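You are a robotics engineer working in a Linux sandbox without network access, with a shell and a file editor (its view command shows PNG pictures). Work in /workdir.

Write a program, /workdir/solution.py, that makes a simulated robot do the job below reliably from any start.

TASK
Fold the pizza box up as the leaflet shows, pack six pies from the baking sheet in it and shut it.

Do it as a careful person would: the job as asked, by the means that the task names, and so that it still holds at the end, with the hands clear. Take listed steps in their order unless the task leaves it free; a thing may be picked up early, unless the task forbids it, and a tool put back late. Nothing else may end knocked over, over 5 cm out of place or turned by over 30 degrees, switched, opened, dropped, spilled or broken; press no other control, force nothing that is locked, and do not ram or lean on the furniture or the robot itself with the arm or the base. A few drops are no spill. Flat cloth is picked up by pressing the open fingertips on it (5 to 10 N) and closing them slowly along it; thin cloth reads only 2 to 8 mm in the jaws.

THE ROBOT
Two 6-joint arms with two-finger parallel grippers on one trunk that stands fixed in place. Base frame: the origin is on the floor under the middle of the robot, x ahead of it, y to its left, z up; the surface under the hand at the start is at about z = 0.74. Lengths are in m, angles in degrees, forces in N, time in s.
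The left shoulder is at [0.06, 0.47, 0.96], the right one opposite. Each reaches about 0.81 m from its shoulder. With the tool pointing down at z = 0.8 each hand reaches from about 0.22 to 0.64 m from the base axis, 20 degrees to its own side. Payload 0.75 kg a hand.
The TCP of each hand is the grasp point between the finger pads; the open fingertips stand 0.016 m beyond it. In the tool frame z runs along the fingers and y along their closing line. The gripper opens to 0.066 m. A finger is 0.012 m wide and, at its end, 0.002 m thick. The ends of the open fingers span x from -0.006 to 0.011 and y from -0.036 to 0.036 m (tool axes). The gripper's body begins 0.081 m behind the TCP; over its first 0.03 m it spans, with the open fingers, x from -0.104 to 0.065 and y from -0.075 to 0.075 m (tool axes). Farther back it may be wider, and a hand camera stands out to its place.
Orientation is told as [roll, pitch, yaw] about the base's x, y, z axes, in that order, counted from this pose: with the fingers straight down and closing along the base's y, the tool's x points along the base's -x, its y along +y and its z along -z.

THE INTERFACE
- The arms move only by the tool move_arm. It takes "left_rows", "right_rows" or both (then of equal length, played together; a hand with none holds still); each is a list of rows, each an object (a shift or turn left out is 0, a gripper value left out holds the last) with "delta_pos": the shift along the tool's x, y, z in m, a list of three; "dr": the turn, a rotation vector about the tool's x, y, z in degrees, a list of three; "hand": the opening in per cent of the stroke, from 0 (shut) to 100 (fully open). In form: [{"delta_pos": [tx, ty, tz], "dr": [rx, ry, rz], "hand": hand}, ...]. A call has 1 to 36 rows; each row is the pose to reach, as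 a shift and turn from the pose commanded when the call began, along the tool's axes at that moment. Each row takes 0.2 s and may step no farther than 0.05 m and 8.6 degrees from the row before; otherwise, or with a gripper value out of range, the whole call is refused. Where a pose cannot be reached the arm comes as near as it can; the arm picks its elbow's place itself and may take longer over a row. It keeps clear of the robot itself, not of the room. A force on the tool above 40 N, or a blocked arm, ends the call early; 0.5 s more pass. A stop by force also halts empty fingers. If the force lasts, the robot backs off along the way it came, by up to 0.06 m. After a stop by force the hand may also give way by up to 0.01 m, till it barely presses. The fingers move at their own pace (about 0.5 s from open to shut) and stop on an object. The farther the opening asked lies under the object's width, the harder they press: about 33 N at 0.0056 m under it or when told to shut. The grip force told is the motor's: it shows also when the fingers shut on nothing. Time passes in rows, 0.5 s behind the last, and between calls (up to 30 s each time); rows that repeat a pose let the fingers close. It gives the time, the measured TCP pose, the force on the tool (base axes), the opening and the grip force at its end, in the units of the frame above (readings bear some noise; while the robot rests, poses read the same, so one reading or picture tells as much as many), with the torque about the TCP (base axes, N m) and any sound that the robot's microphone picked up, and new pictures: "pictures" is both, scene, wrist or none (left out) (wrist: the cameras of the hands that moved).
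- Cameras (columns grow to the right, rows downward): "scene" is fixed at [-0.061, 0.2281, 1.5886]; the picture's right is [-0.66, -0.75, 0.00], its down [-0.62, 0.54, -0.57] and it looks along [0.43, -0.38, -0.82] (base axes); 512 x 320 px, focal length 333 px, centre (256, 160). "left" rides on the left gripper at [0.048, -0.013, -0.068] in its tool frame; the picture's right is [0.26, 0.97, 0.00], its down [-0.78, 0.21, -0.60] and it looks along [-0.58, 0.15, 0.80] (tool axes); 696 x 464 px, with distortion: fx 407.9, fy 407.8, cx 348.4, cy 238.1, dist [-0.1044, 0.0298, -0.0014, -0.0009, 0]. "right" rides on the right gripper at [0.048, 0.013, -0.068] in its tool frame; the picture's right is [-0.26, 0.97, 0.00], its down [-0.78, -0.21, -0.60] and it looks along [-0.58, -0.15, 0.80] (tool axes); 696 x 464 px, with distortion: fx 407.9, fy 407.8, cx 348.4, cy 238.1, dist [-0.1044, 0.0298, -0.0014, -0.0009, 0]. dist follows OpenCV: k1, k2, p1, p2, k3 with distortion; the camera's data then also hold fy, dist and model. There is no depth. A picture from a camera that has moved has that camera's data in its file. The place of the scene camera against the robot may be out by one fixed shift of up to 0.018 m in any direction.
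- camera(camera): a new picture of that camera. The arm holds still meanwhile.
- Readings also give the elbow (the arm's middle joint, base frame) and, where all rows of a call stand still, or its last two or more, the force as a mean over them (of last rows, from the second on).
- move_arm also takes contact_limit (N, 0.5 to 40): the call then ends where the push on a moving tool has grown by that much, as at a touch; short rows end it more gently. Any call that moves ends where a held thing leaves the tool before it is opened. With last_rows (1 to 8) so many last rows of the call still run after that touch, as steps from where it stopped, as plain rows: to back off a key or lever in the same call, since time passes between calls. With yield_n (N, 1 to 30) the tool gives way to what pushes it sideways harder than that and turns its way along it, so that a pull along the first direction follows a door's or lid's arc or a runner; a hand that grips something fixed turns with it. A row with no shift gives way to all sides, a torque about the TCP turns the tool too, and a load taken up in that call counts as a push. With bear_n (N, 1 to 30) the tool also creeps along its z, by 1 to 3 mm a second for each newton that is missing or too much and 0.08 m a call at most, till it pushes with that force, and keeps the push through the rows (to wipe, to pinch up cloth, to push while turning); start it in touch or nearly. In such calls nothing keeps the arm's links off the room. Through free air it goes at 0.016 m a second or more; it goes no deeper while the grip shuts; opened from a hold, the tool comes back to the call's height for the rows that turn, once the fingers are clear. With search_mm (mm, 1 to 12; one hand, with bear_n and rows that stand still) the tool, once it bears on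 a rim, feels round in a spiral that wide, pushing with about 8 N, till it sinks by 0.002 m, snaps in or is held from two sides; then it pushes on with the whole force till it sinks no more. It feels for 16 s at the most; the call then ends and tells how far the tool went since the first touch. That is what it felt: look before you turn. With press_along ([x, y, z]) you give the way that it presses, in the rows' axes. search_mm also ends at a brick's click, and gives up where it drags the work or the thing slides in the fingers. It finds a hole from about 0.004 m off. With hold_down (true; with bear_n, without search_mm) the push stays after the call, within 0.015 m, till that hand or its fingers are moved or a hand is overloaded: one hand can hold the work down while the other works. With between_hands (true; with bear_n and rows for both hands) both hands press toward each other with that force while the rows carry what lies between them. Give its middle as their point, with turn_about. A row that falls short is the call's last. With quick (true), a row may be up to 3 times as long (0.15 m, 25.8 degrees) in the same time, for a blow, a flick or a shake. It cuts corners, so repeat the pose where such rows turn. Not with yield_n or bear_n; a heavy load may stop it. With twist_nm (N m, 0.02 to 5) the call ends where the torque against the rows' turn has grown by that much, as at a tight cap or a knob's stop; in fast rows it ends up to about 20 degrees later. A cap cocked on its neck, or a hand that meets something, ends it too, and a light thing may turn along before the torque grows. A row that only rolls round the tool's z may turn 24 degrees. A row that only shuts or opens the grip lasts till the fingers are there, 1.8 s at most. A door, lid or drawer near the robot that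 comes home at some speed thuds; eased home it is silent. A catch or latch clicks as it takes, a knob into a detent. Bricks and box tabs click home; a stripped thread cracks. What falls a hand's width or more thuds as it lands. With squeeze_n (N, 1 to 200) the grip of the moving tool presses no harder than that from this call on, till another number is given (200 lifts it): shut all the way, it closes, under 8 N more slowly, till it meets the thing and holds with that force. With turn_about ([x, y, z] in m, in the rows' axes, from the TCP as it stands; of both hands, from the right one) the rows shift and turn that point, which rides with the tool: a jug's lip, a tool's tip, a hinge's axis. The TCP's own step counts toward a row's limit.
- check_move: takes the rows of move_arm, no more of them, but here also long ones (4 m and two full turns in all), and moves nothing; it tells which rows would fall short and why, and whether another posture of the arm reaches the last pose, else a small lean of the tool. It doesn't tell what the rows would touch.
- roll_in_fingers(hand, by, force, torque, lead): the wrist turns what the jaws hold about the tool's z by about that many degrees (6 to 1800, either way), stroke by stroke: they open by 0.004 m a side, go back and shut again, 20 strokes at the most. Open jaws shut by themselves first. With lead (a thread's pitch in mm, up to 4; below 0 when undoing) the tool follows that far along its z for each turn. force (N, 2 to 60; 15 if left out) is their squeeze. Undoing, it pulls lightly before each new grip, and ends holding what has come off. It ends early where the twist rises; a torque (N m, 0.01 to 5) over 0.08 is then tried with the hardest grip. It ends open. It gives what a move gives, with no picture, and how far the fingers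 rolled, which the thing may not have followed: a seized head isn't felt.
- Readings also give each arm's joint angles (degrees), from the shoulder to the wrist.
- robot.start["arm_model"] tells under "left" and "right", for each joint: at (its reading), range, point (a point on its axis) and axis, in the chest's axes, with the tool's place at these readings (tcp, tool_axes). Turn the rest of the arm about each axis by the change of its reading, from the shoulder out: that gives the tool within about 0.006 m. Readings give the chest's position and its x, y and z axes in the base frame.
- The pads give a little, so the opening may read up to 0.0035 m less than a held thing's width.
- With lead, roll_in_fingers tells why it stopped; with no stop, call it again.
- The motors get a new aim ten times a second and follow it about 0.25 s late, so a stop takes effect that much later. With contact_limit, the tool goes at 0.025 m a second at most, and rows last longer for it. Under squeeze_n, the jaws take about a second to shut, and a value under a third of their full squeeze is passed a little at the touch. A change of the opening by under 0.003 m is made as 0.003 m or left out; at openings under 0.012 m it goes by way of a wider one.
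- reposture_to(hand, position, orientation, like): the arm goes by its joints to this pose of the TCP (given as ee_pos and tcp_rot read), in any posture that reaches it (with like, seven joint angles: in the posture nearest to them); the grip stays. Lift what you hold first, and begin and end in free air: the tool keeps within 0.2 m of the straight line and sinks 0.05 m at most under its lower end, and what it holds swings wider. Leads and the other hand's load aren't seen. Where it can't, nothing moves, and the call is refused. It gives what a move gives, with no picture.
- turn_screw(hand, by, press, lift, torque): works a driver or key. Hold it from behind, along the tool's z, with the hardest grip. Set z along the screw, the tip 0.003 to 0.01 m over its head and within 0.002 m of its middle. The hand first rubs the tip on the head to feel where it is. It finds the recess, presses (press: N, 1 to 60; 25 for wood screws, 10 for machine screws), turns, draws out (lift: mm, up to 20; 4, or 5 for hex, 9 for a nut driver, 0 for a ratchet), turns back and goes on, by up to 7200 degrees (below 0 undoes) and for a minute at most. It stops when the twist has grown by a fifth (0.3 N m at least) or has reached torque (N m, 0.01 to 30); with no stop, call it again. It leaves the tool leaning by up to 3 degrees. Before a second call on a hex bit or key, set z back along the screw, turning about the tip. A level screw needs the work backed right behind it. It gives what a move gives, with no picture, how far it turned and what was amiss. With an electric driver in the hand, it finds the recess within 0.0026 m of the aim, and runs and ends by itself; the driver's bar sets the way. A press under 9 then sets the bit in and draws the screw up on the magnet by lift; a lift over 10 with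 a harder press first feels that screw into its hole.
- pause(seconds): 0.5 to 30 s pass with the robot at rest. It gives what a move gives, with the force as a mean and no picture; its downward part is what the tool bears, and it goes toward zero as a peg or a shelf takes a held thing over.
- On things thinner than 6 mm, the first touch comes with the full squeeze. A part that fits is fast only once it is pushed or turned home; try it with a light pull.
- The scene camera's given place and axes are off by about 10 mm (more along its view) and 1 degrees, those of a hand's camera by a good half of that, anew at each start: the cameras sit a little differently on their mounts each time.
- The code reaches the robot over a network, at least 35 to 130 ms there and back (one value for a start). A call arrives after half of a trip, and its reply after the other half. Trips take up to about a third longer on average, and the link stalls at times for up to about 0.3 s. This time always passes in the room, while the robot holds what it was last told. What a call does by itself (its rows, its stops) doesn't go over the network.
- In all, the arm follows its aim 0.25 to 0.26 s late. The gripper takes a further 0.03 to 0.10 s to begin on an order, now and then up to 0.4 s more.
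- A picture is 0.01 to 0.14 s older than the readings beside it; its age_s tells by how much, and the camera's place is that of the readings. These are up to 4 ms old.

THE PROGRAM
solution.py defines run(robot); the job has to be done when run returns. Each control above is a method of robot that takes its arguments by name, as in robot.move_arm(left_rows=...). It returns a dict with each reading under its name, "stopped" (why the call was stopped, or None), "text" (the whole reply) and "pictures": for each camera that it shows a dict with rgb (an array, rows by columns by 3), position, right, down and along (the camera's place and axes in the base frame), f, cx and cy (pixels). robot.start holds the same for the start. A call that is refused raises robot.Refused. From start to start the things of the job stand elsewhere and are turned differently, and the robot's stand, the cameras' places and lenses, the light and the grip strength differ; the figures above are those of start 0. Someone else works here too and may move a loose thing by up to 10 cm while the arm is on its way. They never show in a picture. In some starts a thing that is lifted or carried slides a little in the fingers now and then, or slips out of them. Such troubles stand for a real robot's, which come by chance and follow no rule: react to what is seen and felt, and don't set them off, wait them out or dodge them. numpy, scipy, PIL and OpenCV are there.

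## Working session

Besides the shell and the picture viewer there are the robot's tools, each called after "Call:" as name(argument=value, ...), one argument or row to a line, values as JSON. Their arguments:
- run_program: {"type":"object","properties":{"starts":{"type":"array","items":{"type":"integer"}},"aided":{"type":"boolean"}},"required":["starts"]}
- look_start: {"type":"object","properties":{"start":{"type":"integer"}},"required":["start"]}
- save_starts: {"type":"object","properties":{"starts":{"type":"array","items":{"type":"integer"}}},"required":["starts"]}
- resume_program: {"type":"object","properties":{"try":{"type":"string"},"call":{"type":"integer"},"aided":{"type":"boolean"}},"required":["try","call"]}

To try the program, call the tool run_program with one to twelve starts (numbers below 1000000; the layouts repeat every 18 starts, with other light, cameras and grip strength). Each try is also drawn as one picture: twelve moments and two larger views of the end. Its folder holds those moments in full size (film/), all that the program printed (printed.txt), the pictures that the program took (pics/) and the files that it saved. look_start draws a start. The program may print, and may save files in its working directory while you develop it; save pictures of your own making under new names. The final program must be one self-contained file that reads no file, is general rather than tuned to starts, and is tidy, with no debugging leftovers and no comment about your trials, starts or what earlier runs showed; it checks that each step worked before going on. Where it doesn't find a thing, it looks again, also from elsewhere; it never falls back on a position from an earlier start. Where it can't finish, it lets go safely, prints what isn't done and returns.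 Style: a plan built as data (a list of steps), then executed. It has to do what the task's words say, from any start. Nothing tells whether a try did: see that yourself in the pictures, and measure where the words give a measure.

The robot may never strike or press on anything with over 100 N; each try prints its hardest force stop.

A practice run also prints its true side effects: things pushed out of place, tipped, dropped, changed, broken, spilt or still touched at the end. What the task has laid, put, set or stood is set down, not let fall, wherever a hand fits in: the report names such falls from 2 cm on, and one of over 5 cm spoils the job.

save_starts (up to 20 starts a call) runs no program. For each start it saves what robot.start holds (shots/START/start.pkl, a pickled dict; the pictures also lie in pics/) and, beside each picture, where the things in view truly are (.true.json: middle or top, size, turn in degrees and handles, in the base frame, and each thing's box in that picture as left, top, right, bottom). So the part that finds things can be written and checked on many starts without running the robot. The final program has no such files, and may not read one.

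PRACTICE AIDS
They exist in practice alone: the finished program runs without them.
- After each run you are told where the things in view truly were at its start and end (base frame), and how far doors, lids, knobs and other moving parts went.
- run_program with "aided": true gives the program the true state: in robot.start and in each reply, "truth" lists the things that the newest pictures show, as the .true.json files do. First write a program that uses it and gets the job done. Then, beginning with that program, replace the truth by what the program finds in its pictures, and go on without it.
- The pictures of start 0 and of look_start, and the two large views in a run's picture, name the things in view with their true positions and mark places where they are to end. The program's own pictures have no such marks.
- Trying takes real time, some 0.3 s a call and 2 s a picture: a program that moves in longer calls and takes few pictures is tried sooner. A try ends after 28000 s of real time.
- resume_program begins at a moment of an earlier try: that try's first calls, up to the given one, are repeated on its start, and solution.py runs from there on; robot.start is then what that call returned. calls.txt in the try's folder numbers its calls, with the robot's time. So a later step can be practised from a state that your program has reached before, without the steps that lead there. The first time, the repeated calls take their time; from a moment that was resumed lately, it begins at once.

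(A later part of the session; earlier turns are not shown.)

Call:
resume_program(
  try="026_start0",
  call=224,
  aided=true,
)

```text
start 0: the program ran to its end; ended at 556 s after 83 calls; force stops 2, the hardest at 65 N; side effects: none; picture: runs/027_start0/film.png
truly, at the start (base frame, m): pizza box middle [0.368, -0.277, 0.741], turned 178.0 degrees; pie middle [0.316, 0.184, 0.755], turned -74.0 degrees; pizza box inside top [0.368, -0.279, 0.743], turned 178.0 degrees; pie middle [0.413, 0.118, 0.755], turned 138.0 degrees; pie middle [0.479, 0.215, 0.755], turned -148.0 degrees; pie middle [0.331, 0.102, 0.755], turned 175.0 degrees; pie middle [0.494, 0.134, 0.755], turned 101.0 degrees; pie middle [0.397, 0.2, 0.755], turned -111.0 degrees; baking sheet middle [0.405, 0.159, 0.744], turned 101.0 degrees; pizza box front wall middle [0.373, -0.145, 0.741], turned to -0.0 degrees (shut 90.0, open 0.0); pizza box wall top middle [0.374, -0.116, 0.741], turned to -0.0 degrees (shut 90.0, open 0.0); pizza box right front ear middle [0.246, -0.14, 0.741], turned to -0.0 degrees (shut 90.0, open 0.0); pizza box inner wall middle [0.375, -0.088, 0.741], turned to 0.0 degrees (shut 90.0, open 0.0); pizza box right side middle [0.241, -0.273, 0.741], turned to 0.0 degrees (shut 90.0, open 0.0); pizza box left front ear middle [0.5, -0.149, 0.741], turned to -0.0 degrees (shut 90.0, open 0.0); pizza box left side middle [0.495, -0.281, 0.741], turned to 0.0 degrees (shut 90.0, open 0.0)
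truly, at the end (base frame, m): pizza box middle [0.407, -0.271, 0.742], turned -177.0 degrees; pie middle [0.316, 0.184, 0.755], turned -74.0 degrees; pizza box inside top [0.407, -0.273, 0.743], turned -177.0 degrees; pie middle [0.413, 0.118, 0.755], turned 138.0 degrees; pie middle [0.479, 0.215, 0.755], turned -148.0 degrees; pie middle [0.331, 0.102, 0.755], turned 175.0 degrees; pie middle [0.494, 0.134, 0.755], turned 101.0 degrees; pie middle [0.397, 0.2, 0.755], turned -111.0 degrees; pizza box right lid wing middle [0.307, -0.54, 0.749], turned to 21.7 degrees (shut 90.0, open 0.0); pizza box right back ear middle [0.309, -0.409, 0.767], turned to -0.2 degrees (shut 90.0, open 0.0); pizza box lid middle [0.423, -0.53, 0.741], turned to 0.1 degrees (shut 90.0, open 0.0); pizza box lid flap middle [0.43, -0.651, 0.749], turned to 21.0 degrees (shut 90.0, open 0.0); pizza box back wall middle [0.415, -0.403, 0.742], turned to -0.1 degrees (shut 90.0, open 0.0); pizza box left lid wing middle [0.538, -0.526, 0.751], turned to 26.8 degrees (shut 90.0, open 0.0); pizza box right side middle [0.301, -0.277, 0.767], turned to 78.4 degrees (shut 90.0, open 0.0); pizza box left back ear middle [0.523, -0.396, 0.766], turned to -0.0 degrees (shut 90.0, open 0.0)
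truly, parts that move: pizza box front wall turns from 90 (shut) to 0 (open) degrees: -0 at the start, -2 to 0.7 on the way, 0.2 at the end; pizza box wall top turns from 90 (shut) to 0 (open) degrees: -0 at the start, -4.2 to 18.2 on the way, 6.2 at the end; pizza box right front ear turns from 90 (shut) to 0 (open) degrees: -0 at the start, -0.4 to 0.1 on the way, -0.4 at the end; pizza box inner wall turns from 90 (shut) to 0 (open) degrees: 0 at the start, 0 to 119.4 on the way, 70.5 at the end; pizza box right side turns from 90 (shut) to 0 (open) degrees: 0 at the start, 0 to 133.7 on the way, 78.4 at the end; pizza box left front ear turns from 90 (shut) to 0 (open) degrees: -0 at the start, -0.1 to -0 on the way, -0.1 at the end; pizza box left side turns from 90 (shut) to 0 (open) degrees: 0 at the start, 0 to 75.9 on the way, 75.6 at the end; pizza box left back ear turns from 90 (shut) to 0 (open) degrees: 0 at the start, 0 to 0 on the way, -0 at the end
== raise_flap far wing 15 @ 224
 look0 sh0.82 ov0.99 at 380,-265,-1 err[ 0.9  1.2 -0.6  0.2] far wing=-3/0.3
   touch in -5,3 out 53,0 l-3 F-8,1,11 w58 g0 d-1,-1,-0 a0.3 
   span in -0,3 out 44,1 l-3 F9,-0,5 w45 g7 d0,-1,-0 a0.5 
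   seat in 0,3 out 45,1 l-3 F10,-1,18 w45 g6 d-1,-1,-0 a0.6 
   close in 0,3 out 45,1 l-3 F10,-0,18 w44 g12 d-1,-1,-0 a0.6 
   r in 1,3 out 45,4 l1 F9,-0,20 w44 g12 d-1,-1,-0 a4.5 
   r in 0,3 out 44,8 l7 F10,-0,19 w44 g16 d-1,-1,-0 a10.8 
   r in 0,3 out 43,13 l13 F10,0,17 w44 g16 d-1,-1,-0 a17.7 
   roll in 5,4 out 26,11 l19 F6,2,16 w22 g0 d-1,-1,-0 a1.7 
 look1 sh0.80 ov0.99 at 381,-264,-1 err[ 2.8  1.8 -0.6 -0.3] far wing=-12/1.9
   touch in -4,3 out 53,0 l-3 F0,-1,12 w58 g0 d-3,-2,0 a1.9 
   span in 1,3 out 44,1 l-3 F10,-1,6 w43 g5 d-3,-2,0 a2.4 
   seat in 0,3 out 43,1 l-3 F9,-0,16 w43 g5 d-4,-1,-1 a2.1 
   close in 0,3 out 43,1 l-3 F11,-2,16 w43 g13 d-4,-1,-1 a2.2 
   r in 0,3 out 43,3 l0 F10,-0,20 w43 g12 d-4,-1,-1 a6.2 
   r in -0,3 out 42,8 l6 F10,-1,18 w42 g16 d-4,-1,-1 a12.1 
   r in -0,3 out 41,13 l13 F10,1,19 w42 g14 d-4,-1,-1 a19.2 
   roll in 10,4 out 24,15 l37 F-10,2,30 w18 g0 d-14,-3,1 a6.9 
 look2 sh0.81 ov0.99 at 368,-268,-0 err[ 0.9  0.1 -1.3 -0.1] far wing=6/8.3
   touch in -8,3 out 49,0 l-3 F-1,-0,11 w57 g0 d-1,-0,0 a8.3 
   span in -1,3 out 42,1 l-3 F8,-0,6 w43 g5 d-2,1,-1 a8.9 
   seat in -1,3 out 41,1 l-3 F8,0,16 w42 g4 d-3,1,-1 a8.9 
   close in -2,3 out 40,1 l-3 F11,-1,18 w42 g13 d-3,1,-1 a8.8 
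   roll in -1,6 out 25,33 l47 F7,2,20 w37 g19 d-6,-0,-1 a59.9 
 look3 sh0.83 ov0.98 at 369,-270,-1 err[ 0.7  1.4 -1.1  0.1] far wing=30/27.0
== move_box 415 -270 3 @ 276
 look4 sh0.72 ov0.94 at 412,-268,3 err[1.9 0.6 2.2 0.7] far side=76/75.6
== raise_flap near wing 15 @ 283
 look5 sh0.67 ov0.93 at 411,-269,3 err[0.8 0.3 0.1 0.7] near wing=-3/0.0
   touch in -8,7 out 51,4 l-3 F-1,0,2 w59 g0 d-1,-0,-1 a0.0 
   span in -1,5 out 41,3 l-3 F-4,2,13 w42 g2 d-1,-0,-1 a-0.1 
   seat in -0,3 out 41,1 l-3 F-8,1,24 w42 g0 d-1,-0,0 a0.0 
   close in -0,3 out 41,1 l-3 F-5,1,14 w41 g12 d-1,-0,0 a0.1 
   r in -0,3 out 41,3 l0 F-11,2,21 w41 g16 d-1,-0,0 a3.3 
   r in -0,3 out 40,7 l6 F-10,1,22 w41 g15 d-1,-0,0 a9.3 
   r in -0,3 out 39,13 l13 F-10,-1,23 w41 g16 d-1,-0,0 a16.3 
   roll in -1,5 out 25,34 l48 F-10,-3,20 w39 g17 d-1,-0,0 a50.7 
 look6 sh0.80 ov0.92 at 408,-268,4 err[ 0.6  3.5 -0.   0.7] near wing=28/21.7
== end @ 307
```

```bash
cd /workdir; ls; wc -l src/* exp/* dev/*.py
```

```text
build.sh
dev
exp
pics
runs
shots
solution.py
src
start0
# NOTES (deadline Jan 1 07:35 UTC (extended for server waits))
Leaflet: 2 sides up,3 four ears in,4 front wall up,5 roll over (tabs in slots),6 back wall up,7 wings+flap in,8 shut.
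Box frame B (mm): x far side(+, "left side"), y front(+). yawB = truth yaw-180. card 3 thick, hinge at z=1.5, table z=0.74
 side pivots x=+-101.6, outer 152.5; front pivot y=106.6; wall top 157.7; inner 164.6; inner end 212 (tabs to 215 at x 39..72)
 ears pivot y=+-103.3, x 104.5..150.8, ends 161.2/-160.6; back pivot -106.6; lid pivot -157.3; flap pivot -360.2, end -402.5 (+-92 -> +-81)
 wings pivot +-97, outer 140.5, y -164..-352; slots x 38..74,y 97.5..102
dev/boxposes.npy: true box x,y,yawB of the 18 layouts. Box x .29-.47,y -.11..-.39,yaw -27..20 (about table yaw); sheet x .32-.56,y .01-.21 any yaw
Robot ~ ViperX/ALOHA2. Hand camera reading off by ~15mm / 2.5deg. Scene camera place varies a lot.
Arm FK at q=0 (right): waist z at (.06,-.47), shoulder z=.96 axis y, elbow +(.0595,0,.3) axis y, roll z, wrist pitch at +.3 (y), roll z, TCP +.2; tool axes = identity. left: mirrored (axes 0,3,5 negated)
Hand cam mount truly off by up to 13 mm (calibrate from fingertips in picture); joint offsets up to 5 deg; offsets-only model leaves ~1.2mm/0.2deg.
dev/flat.py: outline of blank + edge fit (works). runs/003_start{0,7,2}/log.pkl: calibration pictures (last 4: opening 75,50,25,0)
  278 src/a_arm.py
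  259 src/b_box.py
  103 src/c_cal.py
  207 src/d_job.py
   56 src/z_dev.py
   10 exp/cal.py
    2 exp/e1.py
   19 exp/e2.py
   32 dev/base0.py
   69 dev/base1.py
   90 dev/base2.py
   40 dev/design.py
   27 dev/fake.py
   18 dev/fing.py
   50 dev/fing2.py
   86 dev/flat.py
   32 dev/geo.py
   13 dev/hy.py
   13 dev/hy2.py
   50 dev/kin.py
   18 dev/lag.py
   20 dev/lay.py
   24 dev/lib.py
   13 dev/log.py
   55 dev/outl.py
   11 dev/t1.py
    6 dev/t2.py
   12 dev/top.py
   18 dev/vis0.py
 1631 total
```

```bash
cd /workdir; cat src/a_arm.py
```

```text
"""Fold a pizza box as its leaflet shows, pack six pies in it and shut it."""
import cv2
import numpy as np
from scipy.ndimage import gaussian_filter1d, map_coordinates, minimum_filter1d
from scipy.optimize import least_squares
from scipy.spatial.transform import Rotation as Rot

# ------------------------------------------------------------------ geometry
# Lengths are in mm, angles in degrees, forces in N; poses are 4 x 4 matrices.

X, Y, Z = np.eye(3)
inv, norm = np.linalg.inv, np.linalg.norm


def rot(axis, degrees):
    t = np.radians(degrees)
    k = np.array([[0, -axis[2], axis[1]], [axis[2], 0, -axis[0]], [-axis[1], axis[0], 0]])
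    return np.eye(3) + np.sin(t) * k + (1 - np.cos(t)) * k @ k


def pose(rotation=None, place=(0, 0, 0)):
    T = np.eye(4)
    T[:3, 3] = place
    if rotation is not None:
        T[:3, :3] = rotation
    return T


def shift(x=0., y=0., z=0.):
    return pose(place=(x, y, z))


def turn(axis, degrees):
    return pose(rot(axis, degrees))


def rotvec(rotation):
    return Rot.from_matrix(rotation[:3, :3]).as_rotvec(degrees=True)


def twist(v):
    return pose(Rot.from_rotvec(v[:3], degrees=True).as_matrix(), v[3:])


def carry(T, points):
    return np.asarray(points, float) @ T[:3, :3].T + T[:3, 3]


def between(A, B, t):
    turned = Rot.from_rotvec(t * rotvec(A[:3, :3].T @ B[:3, :3]), degrees=True).as_matrix()
    return pose(A[:3, :3] @ turned, A[:3, 3] + t * (B[:3, 3] - A[:3, 3]))


def apart(A, B):
    return norm(A[:3, 3] - B[:3, 3]), norm(rotvec(A[:3, :3].T @ B[:3, :3]))


def yaw_of(T):
    return np.degrees(np.arctan2(T[1, 0], T[0, 0]))


def wrap(degrees):
    return (degrees + 180) % 360 - 180


def unit(v):
    return v / np.maximum(norm(v, axis=-1, keepdims=True), 1e-9)


class Trouble(Exception):
    """A step did not come out as it should."""


# ------------------------------------------------------------------ the arms

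DOWN = pose(np.diag([-1., 1, -1]))      # fingers down, closing along y, camera looking along +x
TIP = shift(3.5, 0, 16)                 # the point between the fingertips, in the tool frame
STROKE = 66.
STILL = (np.eye(4), None)               # a step that moves neither hand nor fingers
JOINTS = [0, 1, 3, 4, 5, 6]
STIFFNESS = np.array([2.5, 4.6, 3.8, .9, 1.4, .2])      # N m per degree


def hand_at(x, y, z, yaw=0., pitch=0., roll=0.):
    return shift(x, y, z) @ turn(Z, yaw) @ turn(Y, pitch) @ turn(X, roll) @ DOWN


class Arm:
    """One arm. Poses are those of the point between its fingertips."""

    def __init__(self, robot, side):
        self.robot, self.side = robot, side
        model, chest = robot.start['arm_model'][side], np.array([0, 0, 960.])
        self.axes = unit(np.array(model['axis'], float)[JOINTS])
        self.points = np.array(model['point'])[JOINTS] * 1000 + chest
        self.at = np.array(model['at'])[JOINTS]
        self.range = np.array(model['range'])[JOINTS]
        tool = Rot.from_matrix(np.array(model['tool_axes']).T).as_matrix()
        self.tip = pose(tool, np.array(model['tcp']) * 1000 + chest) @ TIP
        self.offsets = np.zeros(6)      # true joint angles less their readings
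        self.read(robot.start)
        shot = robot.start['pictures'][side]
        lens = Rot.from_matrix(np.c_[shot['right'], shot['down'], shot['along']]).as_matrix()
        self.mount = inv(self.pose) @ pose(lens, np.array(shot['position']) * 1000)     # camera on the hand
        self.white = np.ones(3)         # how this camera sees grey
        self.command, self.aim = self.q.copy(), self.q.copy()
        self.sense, self.bias, self.lead = np.zeros(6), np.zeros(6), np.zeros(6)
        self.band = np.array([.16, .7, .4, .12, .25, .14])      # dead band of each joint
        self.doubt = np.array([np.diag([.09, (.3 * b) ** 2]) for b in self.band])

    def forward(self, q, jacobian=False):
        R, t, points, axes = np.eye(3), np.zeros(3), [], []
        for axis, point, angle in zip(self.axes, self.points, q - self.at):
            points.append(R @ point + t)
            axes.append(R @ axis)
            r = rot(axis, angle)
            t, R = t + R @ (point - r @ point), R @ r
        T = pose(R, t) @ self.tip
        if not jacobian:
            return T
        return T, np.r_[np.cross(axes, T[:3, 3] - np.array(points)).T / 1000, np.array(axes).T]

    def inverse(self, T, q):
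        for _ in range(40):
            U, J = self.forward(q, True)
            error = np.r_[(T[:3, 3] - U[:3, 3]) / 1000, np.radians(rotvec(T[:3, :3] @ U[:3, :3].T))]
            if abs(error).max() < 1e-5:
                break
            step = np.degrees(np.linalg.solve(J.T @ J + 1e-5 * np.eye(6), J.T @ error))
            q = q + step * min(1, 20 / abs(step).max())
        return q

    def posture(self, T):
        """The elbow-up joint angles for a pose, or None where it is out of reach."""
        mirror = 1 if self.side == 'right' else -1
        waist = np.degrees(np.arctan2(*(T[:2, 3] - self.points[0, :2])[::-1]))
        q = self.inverse(T, np.array([mirror * waist, 20, 90, 0, 70, mirror * wrap(waist - yaw_of(T @ DOWN))]))
        read = q - self.offsets
        free = (read > self.range[:, 0] + 3).all() and (read < self.range[:, 1] - 3).all() and q[2] > 24
        return q if free and apart(self.forward(q), T)[0] < .5 else None

    def read(self, reply):
        side = self.side
        tool = Rot.from_euler('xyz', reply[side + '_tcp_rot'], degrees=True).as_matrix() @ DOWN[:3, :3]
        T = pose(tool, np.array(reply[side + '_ee_pos']) * 1000) @ TIP
        self.q = self.inverse(T, np.array(reply[side + '_joint angles'])[JOINTS])
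        self.width, self.grip = reply[side + '_gripper_width'] * 1000, reply[side + '_grip_force']
        self.force, self.reply = np.array(reply[side + '_force']), reply
        self.short = 'out of reach' in reply.get('text', '')
        if reply.get('stopped'):
            self.lead = np.zeros(6)

    @property
    def pose(self):
        return self.forward(self.q + self.offsets)

    @property
    def goal(self):
        return self.forward(self.aim + self.offsets)

    def send(self, commands, widths, **options):
        """Play joint commands as rows. False if the robot stopped on the way."""
        for first in range(0, len(commands), 36):
            back, rows = TIP @ inv(self.forward(self.command)), []
            for q, width in zip(commands[first:first + 36], widths[first:first + 36]):
                D = back @ self.forward(q) @ inv(TIP)
                rows.append({'delta_pos': (D[:3, 3] / 1000).tolist(), 'dr': rotvec(D).tolist()})
                if width is not None:
                    rows[-1]['hand'] = float(np.clip(100 * width / STROKE, 0, 100))
            self.read(self.robot.move_arm(**{self.side + '_rows': rows}, **options))
            self.command = q
            if self.reply['stopped'] or self.short:
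                self.command, self.aim = self.q.copy(), self.q.copy()
                return False
        return True

    def follow(self, stops, step=25., angle=6., **options):
        """Go through stops (pose, opening, force that the fingertips exert), allowing for give and friction."""
        A, commands, widths = self.goal, [], []
        for T, width, force in stops:
            far, turned = apart(A, T)
            count = int(max(far / step, turned / angle)) + 1
            for i in range(count):
                q = self.inverse(between(A, T, (i + 1) / count), self.aim + self.offsets) - self.offsets
                self.sense = np.clip(self.sense + (q - self.aim) / .06, -1, 1)
                self.aim = q
                give = 0 if force is None else self.forward(q, True)[1][:len(force)].T @ force / STIFFNESS
                command = q + self.bias + self.band * self.sense + give
                before = commands[-1] if commands else self.command
                far, turned = apart(self.forward(before) @ inv(TIP), self.forward(command) @ inv(TIP))
                parts = int(max(far / 45, turned / 8)) + 1
                commands += [before + (command - before) * (k + 1) / parts for k in range(parts)]
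                widths += [width] * parts
            A = T
        return self.send(commands, widths, **options)

    def travel(self, poses, width=None, **options):
        """Go through poses in free air, and learn the joints' lag from where the arm comes to rest."""
        self.aim, start = self.q.copy(), self.q.copy()
        if not self.follow([(T, width, None) for T in poses], **options):
            return False
        for j in range(6):
            far = min(abs(self.aim[j] - start[j]), 20)
            self.doubt[j] += np.diag([.0009 + .0006 * far, .0002 * far * self.band[j]])
            if abs(self.sense[j]) == 1:
                h = np.array([1, self.sense[j]])
                gain = self.doubt[j] @ h / (h @ self.doubt[j] @ h + (.06 + .005 * far) ** 2)
                change = gain * np.clip(self.aim[j] - self.q[j], -1.5, 1.5)
                self.bias[j] = np.clip(self.bias[j] + change[0], -1.5, 1.5)
                self.band[j] = np.clip(self.band[j] + change[1], .05, 1.3)
                self.doubt[j] -= np.outer(gain, h @ self.doubt[j])
        return True

    def settle(self, T, width=None, within=2., **options):
        for _ in range(5):
            if not self.travel([T], width, **options):
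                return False
            far, turned = apart(self.pose, T)
            if far < within and turned < within * .4:
                break
        return True

    def swing(self, T):
        """Go by the joints to a pose in free air; this also makes the commanded pose known exactly."""
        q = self.posture(T)
        if q is None:
            raise Trouble('a pose is out of reach')
        q = q - self.offsets
        T = self.forward(q) @ inv(TIP)
        angles = Rot.from_matrix((T @ DOWN)[:3, :3]).as_euler('xyz', degrees=True)
        self.read(self.robot.reposture_to(hand=self.side, position=(T[:3, 3] / 1000).tolist(),
                                          orientation=angles.tolist(), like=np.insert(q, 2, 0).tolist()))
        self.command, self.aim, self.sense, self.lead = q, self.q.copy(), np.zeros(6), np.zeros(6)

    def nudge(self, steps, **options):
        """Play steps (motion in the room, opening) from wherever the arm is told to be, also in contact."""
        tool, rows = self.pose @ inv(TIP), []
        for motion, width in steps:
            D = inv(tool) @ motion @ tool
            rows.append({'delta_pos': (D[:3, 3] / 1000).tolist(), 'dr': rotvec(D).tolist()})
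            if width is not None:
                rows[-1]['hand'] = float(np.clip(100 * width / STROKE, 0, 100))
        self.read(self.robot.move_arm(**{self.side + '_rows': rows}, **options))
        return not self.reply['stopped']

    def leading(self, load, steps, axes):
        """Add to steps what the soft joints need for the fingertips to exert that load without straying."""
        J = self.forward(self.q, True)[1]
        lead = J @ (J[:3].T @ load / STIFFNESS) * np.r_[[1000 * np.radians(1)] * 3, 1, 1, 1]
        change, self.lead, tips = (lead - self.lead) * axes, lead, self.pose[:3, 3]
        parts = np.minimum(np.arange(1, len(steps) + 1) / 3, 1)[:, None] * np.roll(change, 3)
        return [(shift(*tips) @ twist(part) @ shift(*-tips) @ motion, width) for part, (motion, width) in zip(parts, steps)]

    def bear(self, force, steps, side=np.zeros(3), **options):
        """Play steps while the hand keeps pressing down, and sideways with that force."""
        return self.nudge(self.leading(side - force * Z, steps, [1, 1, 0, 1, 1, 1]), bear_n=force, hold_down=True,
                          press_along=(-self.pose[2, :3]).tolist(), **options)

    def press(self, force, side=np.zeros(3)):
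        """Come to bear with that force in stages, as the arm overshoots where it is stiff."""
        for stage in np.linspace(5, force, int(force / 6) + 1):
            self.bear(stage, [STILL] * 4, side * stage / force)

    def ease(self, steps):
        """Stop pressing in the course of these steps."""
        self.nudge(self.leading(np.zeros(3), steps, 1), squeeze_n=200)

    def rise(self, height, width=None, **options):
        count = int(height / 22) + 1
        self.nudge([(shift(z=height * (i + 1) / count), width) for i in range(count)], **options)

    def finger(self, sign):
        """Where the tip of one finger is."""
        return carry(self.pose, [0, sign * self.width / 2, 0])

    def shoot(self, width=STROKE):
        self.nudge([(shift(), width)], pictures='wrist', squeeze_n=200)
        return self.reply['pictures'][self.side]
```

```bash
cd /workdir; cat src/b_box.py src/c_cal.py
```

```text
# ------------------------------------------------------------------ the box
# Box frame: on the table under the middle of the base, x to the far side, y to the front.

def mirrored(half):
    return half + [(-x, y) for x, y in half[::-1]]


def box_panels():
    """name: (parent, way outward, distance of the crease, outline in the flat blank)"""
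    panels = {
        'base': (None, Y, 0, mirrored([(101.6, 106.6), (101.6, -106.6)])),
        'front': ('base', Y, 106.6, mirrored([(102, 157.7), (102, 106.6)])),
        'top': ('front', Y, 157.7, mirrored([(98, 164.6), (98, 157.7)])),
        'lip': ('top', Y, 164.6, mirrored([(95, 212), (98, 164.6)])),
        'back': ('base', -Y, 106.6, mirrored([(102, -106.6), (102, -157.3)])),
        'lid': ('back', -Y, 157.3, mirrored([(97, -157.3), (97, -360.2)])),
        'flap': ('lid', -Y, 360.2, mirrored([(92, -360.2), (81, -402.5)]))}
    side = [(101.6, 103.3), (152.5, 103.3), (152.5, -103.3), (101.6, -103.3)]
    ear = [(104.5, 161), (141.5, 161), (150.8, 141), (150.8, 103.3), (104.5, 103.3)]
    wing = [(97, -164), (115, -174), (129, -190), (140.5, -211), (140.5, -337.5), (97, -352.5)]
    for name, s in (('far', 1), ('near', -1)):
        panels[name + ' side'] = ('base', s * X, 101.6, np.array(side) * [s, 1])
        panels[name + ' front ear'] = (name + ' side', Y, 103.3, np.array(ear) * [s, 1])
        panels[name + ' back ear'] = (name + ' side', -Y, 103.3, np.array(ear) * [s, -1])
        panels[name + ' wing'] = ('lid', s * X, 97, np.array(wing) * [s, 1])
    return panels


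class Panel:
    """A stiff piece of the card, with points along its cut edges and along its crease."""

    def __init__(self, parent, out, at, outline):
        self.parent, self.out, self.at, self.axis = parent, out, at, np.cross(out, Z)
        corners = np.c_[outline, np.zeros(len(outline))]
        self.corners, self.length = corners, (corners @ out).max() - at
        ends = np.roll(corners, -1, 0)
        self.normals = unit(np.cross(ends - corners, Z))
        self.normals *= np.sign(((corners - corners.mean(0)) * self.normals).sum(1))[:, None]
        crease = (corners @ self.axis)[abs(corners @ out - at) < .1] if parent else [0]
        self.middle = out * at + self.axis * np.mean(crease)
        spots = np.arange(min(crease) + 8, max(crease) - 7, 11)[:, None] * self.axis + out * at
        self.marks = spots + 1.5 * Z if self.length > 10 else []
        rim = [(a + (b - a) * t, n) for a, b, n in zip(corners, ends, self.normals)
               for t in np.linspace(0, 1, int(norm(b - a) / 7) + 1)[1:-1]]
        self.rim, self.outward = np.array(rim).transpose(1, 0, 2)

    def holds(self, points, margin=0.):
        return ((points @ self.normals.T - (self.corners * self.normals).sum(1)) < margin).all(-1)


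PANELS = {name: Panel(*data) for name, data in box_panels().items()}
PANELS['base'].marks = np.array([(s * x, 99.8, .5) for s in (1, -1) for x in range(43, 70, 6)])     # the slots
PANELS['lip'].marks = []
RIM, BACKED, MARK = range(3)        # a cut edge against the room, one against card, a dark line on the card
PLACE = ['x', 'y', 'z', 'roll', 'pitch', 'yaw']
for _name, _panel in PANELS.items():
    _joined = np.any([other.holds(_panel.rim + .5 * _panel.outward) for other in PANELS.values()], 0)
    _panel.rim, _panel.outward = _panel.rim[~_joined], _panel.outward[~_joined]


def flat_box(x, y, yaw, z=740.):
    return dict(dict.fromkeys(PLACE + list(PANELS)[1:], 0.), x=x, y=y, z=z, yaw=yaw)


def box_pose(box):
    return pose(rot(Z, box['yaw']) @ rot(Y, box['pitch']) @ rot(X, box['roll']), (box['x'], box['y'], box['z']))


def frames(box):
    """For each panel the map from the flat blank (z from the card's middle) to the room."""
    result = {'base': box_pose(box) @ shift(z=1.5)}
    for name, panel in PANELS.items():
        if panel.parent:
            R, point = rot(panel.axis, box[name]), panel.out * panel.at
            result[name] = result[panel.parent] @ pose(R, point - R @ point)
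    return result


# ------------------------------------------------------------------ seeing

def sample(image, pixels, order=1, outside=0.):
    return map_coordinates(image, [pixels[..., 1], pixels[..., 0]], order=order, cval=outside)


def finger_corners(width, height):
    """Corners of the two fingers, so far above their tips, in the hand's frame."""
    xs, ys = (-5 - .338 * height, 4.9 + .208 * height), (.09 * height, 1.9 + .426 * height)
    return np.array([[(x, s * (width / 2 + y), -height) for x in xs for y in ys] for s in (1, -1)])


def clipped(polygon, near=25.):
    """What lies in front of the camera of a polygon in its frame."""
    if polygon[:, 2].min() > near:
        return polygon
    result = []
    for a, b in zip(polygon, np.roll(polygon, -1, 0)):
        if a[2] > near:
            result.append(a)
        if (a[2] > near) != (b[2] > near):
            result.append(a + (b - a) * (near - a[2]) / (b[2] - a[2]))
    return np.array(result)


class View:
    """A hand camera's picture without distortion, sorted into card, pie, background and hidden."""

    def __init__(self, arm, shot):
        self.arm, self.q, self.width = arm, arm.q.copy(), arm.width
        self.K = np.array([[shot['f'], 0, shot['cx']], [0, shot.get('fy', shot['f']), shot['cy']], [0, 0, 1.]])
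        rgb = cv2.undistort(shot['rgb'], self.K, np.array(shot.get('dist', np.zeros(5)), float))
        self.rgb = rgb.astype(np.float32)
        self.grey = self.rgb.mean(2)
        soft = cv2.GaussianBlur(self.rgb, (0, 0), 1.)
        bright = soft.max(2)
        grain = cv2.blur(abs(self.grey - cv2.GaussianBlur(self.grey, (0, 0), 3)), (15, 15))
        table = ((grain > .03 * (cv2.blur(self.grey, (15, 15)) + 30)) & (bright > 60)
                 & (soft[..., 0] - soft[..., 2] < .2 * (soft[..., 0] + soft[..., 2] + 20)))
        if table.mean() > .08:
            arm.white = np.median(soft[table], 0) / np.median(soft[table], 0).mean()
        R, G, B = np.moveaxis(soft / arm.white, 2, 0).astype(np.float32)
        self.brown = np.minimum(G - B, .75 * (R - B))
        tint = self.brown / (G + B + 20)
        self.pie = cv2.morphologyEx(((tint > .36) & (R > G)).astype(np.uint8), cv2.MORPH_OPEN, np.ones((5, 5)))
        self.card = (tint > .085) & (R > G) & (bright > 35)
        level = np.median(bright[self.card]) if self.card.sum() > 100 else 150
        dark = ((bright < .42 * level) & (tint < .085)).astype(np.uint8)
        hidden = cv2.morphologyEx(dark, cv2.MORPH_OPEN, np.ones((15, 15))) | self.pie
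        for finger in np.concatenate([finger_corners(self.width, h) for h in (0, 55)], 1):
            outline = cv2.convexHull(self.pixels(carry(inv(arm.mount), finger)).astype(np.int32))
            cv2.fillConvexPoly(hidden, outline, 1)
        self.hidden = cv2.dilate(hidden, np.ones((9, 9)))
        votes = np.where(self.hidden, 0, np.where(self.card, 1., -1.)).astype(np.float32)
        self.votes = cv2.resize(votes, None, fx=.25, fy=.25, interpolation=cv2.INTER_AREA)
        self.locate()

    def locate(self):
        self.pose = self.arm.forward(self.q + self.arm.offsets) @ self.arm.mount
        self.back = inv(self.pose)

    def pixels(self, points):
        return (points / np.maximum(points[..., 2:], 1)) @ self.K[:2].T

    def project(self, points):
        return self.pixels(carry(self.back, points))

    def onto(self, pixels, height):
        """Where the rays through pixels meet the level plane at that height."""
        rays = np.c_[pixels, np.ones(len(pixels))] @ (self.pose[:3, :3] @ inv(self.K)).T
        return self.pose[:3, 3] + rays * (height - self.pose[2, 3]) / np.minimum(rays[:, 2:], -1e-3)

    def overlap(self, box):
        """How well the box's silhouette covers the card in the picture: 1 at best."""
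        mask = np.zeros(self.votes.shape, np.uint8)
        for name, F in frames(box).items():
            polygon = clipped(carry(self.back @ F, PANELS[name].corners))
            if len(polygon):
                cv2.fillConvexPoly(mask, np.round(self.pixels(polygon) * 4 - 6).astype(np.int32), 1, shift=4)
        return self.votes[mask > 0].sum() / (self.votes.clip(0).sum() + 1)

    def edges(self, box):
        """The box's lines in view: their panels, points in the blank, pixels, normals and kinds."""
        F, eye, parts = frames(box), self.pose[:3, 3], []
        for name, panel in PANELS.items():
            spot = carry(inv(F[name]), eye)
            face = np.sign(spot[2]) * np.where(((spot - panel.rim) * panel.outward).sum(1, keepdims=True) > 0, -1.5, 1.5)
            parts.append((name, panel.rim + face * Z, panel.outward, panel.outward * 3 + 2 * face * Z, RIM))
            if spot[2] > 0 and len(panel.marks) and (name == 'base' or abs(box[name]) < 8):
                across = np.tile(panel.out, (len(panel.marks), 1))
                parts.append((name, panel.marks, across, across, MARK))
        names, kinds = (np.concatenate([[part[k]] * len(part[1]) for part in parts]) for k in (0, 4))
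        flat = np.vstack([part[1] for part in parts])
        points = np.vstack([carry(F[part[0]], part[1]) for part in parts])
        ways = np.vstack([np.cross(part[2], Z) @ F[part[0]][:3, :3].T for part in parts])
        across = unit(np.cross(ways, points - eye))
        across *= np.sign((np.vstack([part[3] @ F[part[0]][:3, :3].T for part in parts]) * across).sum(1))[:, None]
        seen = carry(self.back, points)[:, 2] > 40
        for name, panel in PANELS.items():
            start, end = carry(inv(F[name]), eye), carry(inv(F[name]), points + 2.5 * across)
            t = start[2] / np.where(start[2] == end[:, 2], 1e-9, start[2] - end[:, 2])
            hit = (t > 0) & panel.holds(start + (end - start) * t[:, None], 1.) & (names != name)
            seen &= ~(hit & (t < 1))
            kinds[hit & (kinds == RIM)] = BACKED
        pixels = self.project(points)
        normals = unit(self.project(points + ways) - pixels)[:, ::-1] * [1, -1]
        normals *= np.sign(((self.project(points + across) - pixels) * normals).sum(1, keepdims=True))
        seen &= sample(self.hidden, pixels, 0, 1) == 0
        return names[seen], flat[seen], pixels[seen], normals[seen], kinds[seen]

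    def matches(self, box, reach):
        """Pair the box's lines with lines in the picture within so many pixels of them."""
        names, flat, pixels, normals, kinds = self.edges(box)
        steps = np.arange(-reach - 4, reach + 4.1, .5)
        spots = (pixels[:, None, None] + steps[:, None, None] * normals[:, None, None]
                 + np.arange(-3, 4, 2)[:, None] * (normals[:, ::-1] * [1, -1])[:, None, None])
        free = sample(self.hidden, spots[:, :, 1], 0, 1) == 0
        brown, grey = sample(self.brown, spots).mean(2), np.log(sample(self.grey, spots).mean(2) + 10)
        fall = -gaussian_filter1d(brown, 2.5, axis=1, order=1) / (brown.max(1, keepdims=True, initial=0) + 8)
        ridge = gaussian_filter1d(grey, 4, axis=1, order=2)
        signal = np.select([kinds[:, None] == RIM, kinds[:, None] == MARK], [fall / .03, ridge / .0012])
        signal = np.where(minimum_filter1d(free, 13, axis=1), signal, 0)
        rows, best = np.arange(len(pixels)), signal[:, 7:-7].argmax(1) + 7
        before, peak, after = (signal[rows, best + k] for k in (-1, 0, 1))
        sought = (kinds != BACKED) & free[:, len(steps) // 2 - 8:len(steps) // 2 + 9].all(1)
        found = sought & (peak > 1) & (peak >= before) & (peak >= after) & (np.minimum(before, after) > 0)
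        off = steps[best] + .25 * (before - after) / np.minimum(before + after - 2 * peak, -1e-9)
        return names[found], flat[found], (pixels + off[:, None] * normals)[found], normals[found], sought.sum()


def climb(views, box, spread, fine=.06):
    """Shift and bend the box, within about spread, till its silhouette covers the card best."""
    def score(b):
        return sum(view.overlap(b) for view in views) - 2e-4 * sum(((b[k] - box[k]) / s) ** 2 for k, s in spread.items())
    best, top, step = box, score(box), 1.
    while step > fine:
        before = top
        for key, size in spread.items():
            for sign in (1, -1):
                trial = dict(best, **{key: best[key] + sign * step * size})
                value = score(trial)
                if value > top:
                    best, top = trial, value
                    break
        step *= 1 if top > before + 1e-4 else .5
    return best


def fit(views, box, prior, spread, reaches=(12, 6, 3, 3)):
    """Lay the box's edges on those in the pictures. Gives the box, the share that fits and the covariance."""
    keys, sizes = list(spread), np.array(list(spread.values()))
    middle = np.array([prior[k] for k in keys])
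    for reach in reaches:
        pairs = [view.matches(box, reach) for view in views]

        def misses(values):
            F, result = frames(dict(box, **dict(zip(keys, values)))), []
            for view, (names, flat, pixels, normals, _) in zip(views, pairs):
                points = flat.copy()
                for name in set(names):
                    points[names == name] = carry(F[name], flat[names == name])
                result.append(((view.project(points) - pixels) * normals).sum(1))
            return np.concatenate(result)

        def residuals(values):
            scale = max(reach / 4, .8)
            far = misses(values) / scale
            return np.r_[np.sign(far) * np.sqrt(np.log1p(far ** 2)) * .7, (values - middle) / sizes]

        result = least_squares(residuals, [box[k] for k in keys], x_scale=sizes, max_nfev=12)
        box = dict(box, **dict(zip(keys, result.x)))
    share = (abs(misses(result.x)) < 1.8).sum() / (sum(pair[4] for pair in pairs) + 5)
    return box, share, inv(result.jac.T @ result.jac)


def search(view, box, xs, ys, yaws):
    """The places on a grid where the box covers the card best."""
    trials = [dict(box, x=x, y=y, yaw=yaw) for x in xs for y in ys for yaw in yaws]
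    return sorted(trials, key=view.overlap)[:-4:-1]


# ------------------------------------------------------------------ calibration

PARK = {'left': hand_at(300, 330, 980), 'right': hand_at(300, -620, 980)}
SURVEY = {'right': [(320, -330, 1050, 90, 30, -20), (280, -545, 970, 100, -10, -30), (360, -585, 950, 105, -10, -20),
                    (370, -150, 1020, -20, 30, 5), (340, -130, 1010, -20, -10, -20), (300, -130, 975, -85, 15, 25),
                    (315, -130, 940, -90, -5, 20)],
          'left': [(345, 20, 1000, -125, 20, 25), (335, 150, 905, -95, -10, 25), (275, -45, 960, -95, 5, 30),
                   (395, 140, 935, -75, 0, -35), (340, 85, 905, -50, -30, -35), (355, 50, 1060, 0, 30, -35)]}
LOOSE = dict(x=25, y=25, z=12, roll=2.5, pitch=2.5, yaw=4)


def finger_lines(width):
    """Points on the edges that outline the fingers for their camera, and a second point along each edge."""
    points = [(start + (end - start) * t, start + (end - start) * (t + .01))
              for low, high in zip(finger_corners(width, 0), finger_corners(width, 26))
              for start, end, ts in ((low[0], high[0], np.linspace(.08, 1, 10)), (low[3], high[3], np.linspace(.08, .7, 8)),
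                                     (low[0], low[2], np.linspace(.2, 1, 6)))
              for t in ts]
    return np.array(points).transpose(1, 0, 2)


def finger_misses(view, mount, pixels, normals):
    return ((view.pixels(carry(inv(mount), finger_lines(view.width)[0])) - pixels) * normals).sum(1)


def find_fingers(views):
    """Set the camera's mount by the fingers' outline, and give that outline: pixels and normals."""
    view, arm = views[0], views[0].arm
    grey = np.mean([v.grey for v in views], 0)
    points, ahead = finger_lines(view.width)
    inside = np.repeat([[-3.5, s * (view.width / 2 + 3), -12] for s in (1, -1)], len(points) // 2, 0)

    def outline(mount):
        pixels, further, inner = (view.pixels(carry(inv(mount), p)) for p in (points, ahead, inside))
        normals = unit(further - pixels)[:, ::-1] * [1, -1]
        return pixels, normals * np.sign(((pixels - inner) * normals).sum(1))[:, None]

    grid = np.stack(np.meshgrid(np.arange(-16., 17), np.arange(-16., 17), np.arange(-21, 22, 1.5)), -1).reshape(-1, 3)
    pixels, normals = view.pixels(carry(inv(arm.mount), points) - grid[:, None]), outline(arm.mount)[1]
    soft = np.log(cv2.GaussianBlur(grey, (0, 0), 2) + 20)
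    contrast = np.minimum(sample(soft, pixels + 4 * normals, 0) - sample(soft, pixels - 4 * normals, 0), .6)
    given, change = arm.mount, np.r_[0, 0, 0, grid[contrast.mean(1).argmax()]]
    for reach in (12, 6, 3):
        pixels, normals = outline(given @ twist(change))
        steps = np.arange(-reach - 3, reach + 3.1, .25)
        profile = sample(cv2.GaussianBlur(grey, (0, 0), .7), pixels[:, None] + steps[:, None] * normals[:, None]) + 30
        rise = gaussian_filter1d(profile, 4, axis=1, order=1) / gaussian_filter1d(profile, 16, axis=1) ** .5
        pixels = pixels + steps[12 + rise[:, 12:-12].argmax(1), None] * normals
        change = least_squares(lambda c: np.r_[finger_misses(view, given @ twist(c), pixels, normals),
                                               c / [1, 1, 1, 15, 15, 15]], change, loss='soft_l1').x
    arm.mount = given @ twist(change)
    return pixels, normals


def calibrate(series):
    """Find the joints' offsets and the cameras' mounts from pictures of the flat blank. Gives the blank, or None."""
    arms, sights = [views[0].arm for views in series], []
    outlines = [find_fingers(views) for views in series]
    box = flat_box(380, -280, 0)
    grid = np.arange(-160, 161, 32), np.arange(-224, 225, 32), np.arange(-40, 41, 8)
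    for view in sum(series, []):
        view.locate()
        starts = search(view, box, box['x'] + grid[0], box['y'] + grid[1], box['yaw'] + grid[2])
        rough = max((climb([view], start, LOOSE) for start in starts), key=view.overlap)
        seen, share, doubt = fit([view], rough, rough, LOOSE)
        if share > .55:
            lever = np.eye(6)
            lever[:3, 3:] = np.cross(np.eye(3), box_pose(seen)[:3, 3] - carry(view.pose, 250 * Z)).T * np.radians(1)
            doubt = doubt + lever @ np.diag([1.2] * 3 + [.25] * 3) ** 2 @ lever.T
            sights.append((view, box_pose(seen), inv(np.linalg.cholesky(doubt))))
            box = flat_box(seen['x'], seen['y'], seen['yaw'])
            grid = np.arange(-48, 49, 24), np.arange(-48, 49, 24), np.arange(-8, 9, 8)

    def unpack(values):
        return ({arm: (values[12 * i:12 * i + 6], arm.mount @ twist(values[12 * i + 6:12 * i + 12]))
                 for i, arm in enumerate(arms)}, flat_box(*values[-4:]))

    def misses(values):
        settings, blank = unpack(values)
        for view, seen, weight in sights:
            offsets, mount = settings[view.arm]
            due = view.pose @ inv(view.arm.forward(view.q + offsets) @ mount) @ box_pose(blank)
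            yield weight @ np.r_[due[:3, 3] - seen[:3, 3], rotvec(due @ inv(seen))]

    def residuals(values):
        settings = unpack(values)[0]
        fingers = [finger_misses(views[0], settings[views[0].arm][1], *outline) / 2
                   for views, outline in zip(series, outlines)]
        prior = values[:-4] / np.tile([3] * 6 + [.6] * 3 + [3] * 3, len(arms))
        return np.concatenate([*misses(values), *fingers, prior, [(values[-1] - 740) / 8]])

    values = least_squares(residuals, np.r_[np.zeros(12 * len(arms)), box['x'], box['y'], box['yaw'], 740],
                           loss='soft_l1', f_scale=1.5).x
    good = [sight[0].arm for sight, miss in zip(sights, misses(values)) if norm(miss) < 6]
    print('calibration', np.array([norm(miss) for miss in misses(values)]), values)     # DEV
    if any(good.count(views[0].arm) < len(views) - 2 for views in series):
        return None
    settings, box = unpack(values)
    for arm in arms:
        arm.offsets, arm.mount = settings[arm]
    return box
```

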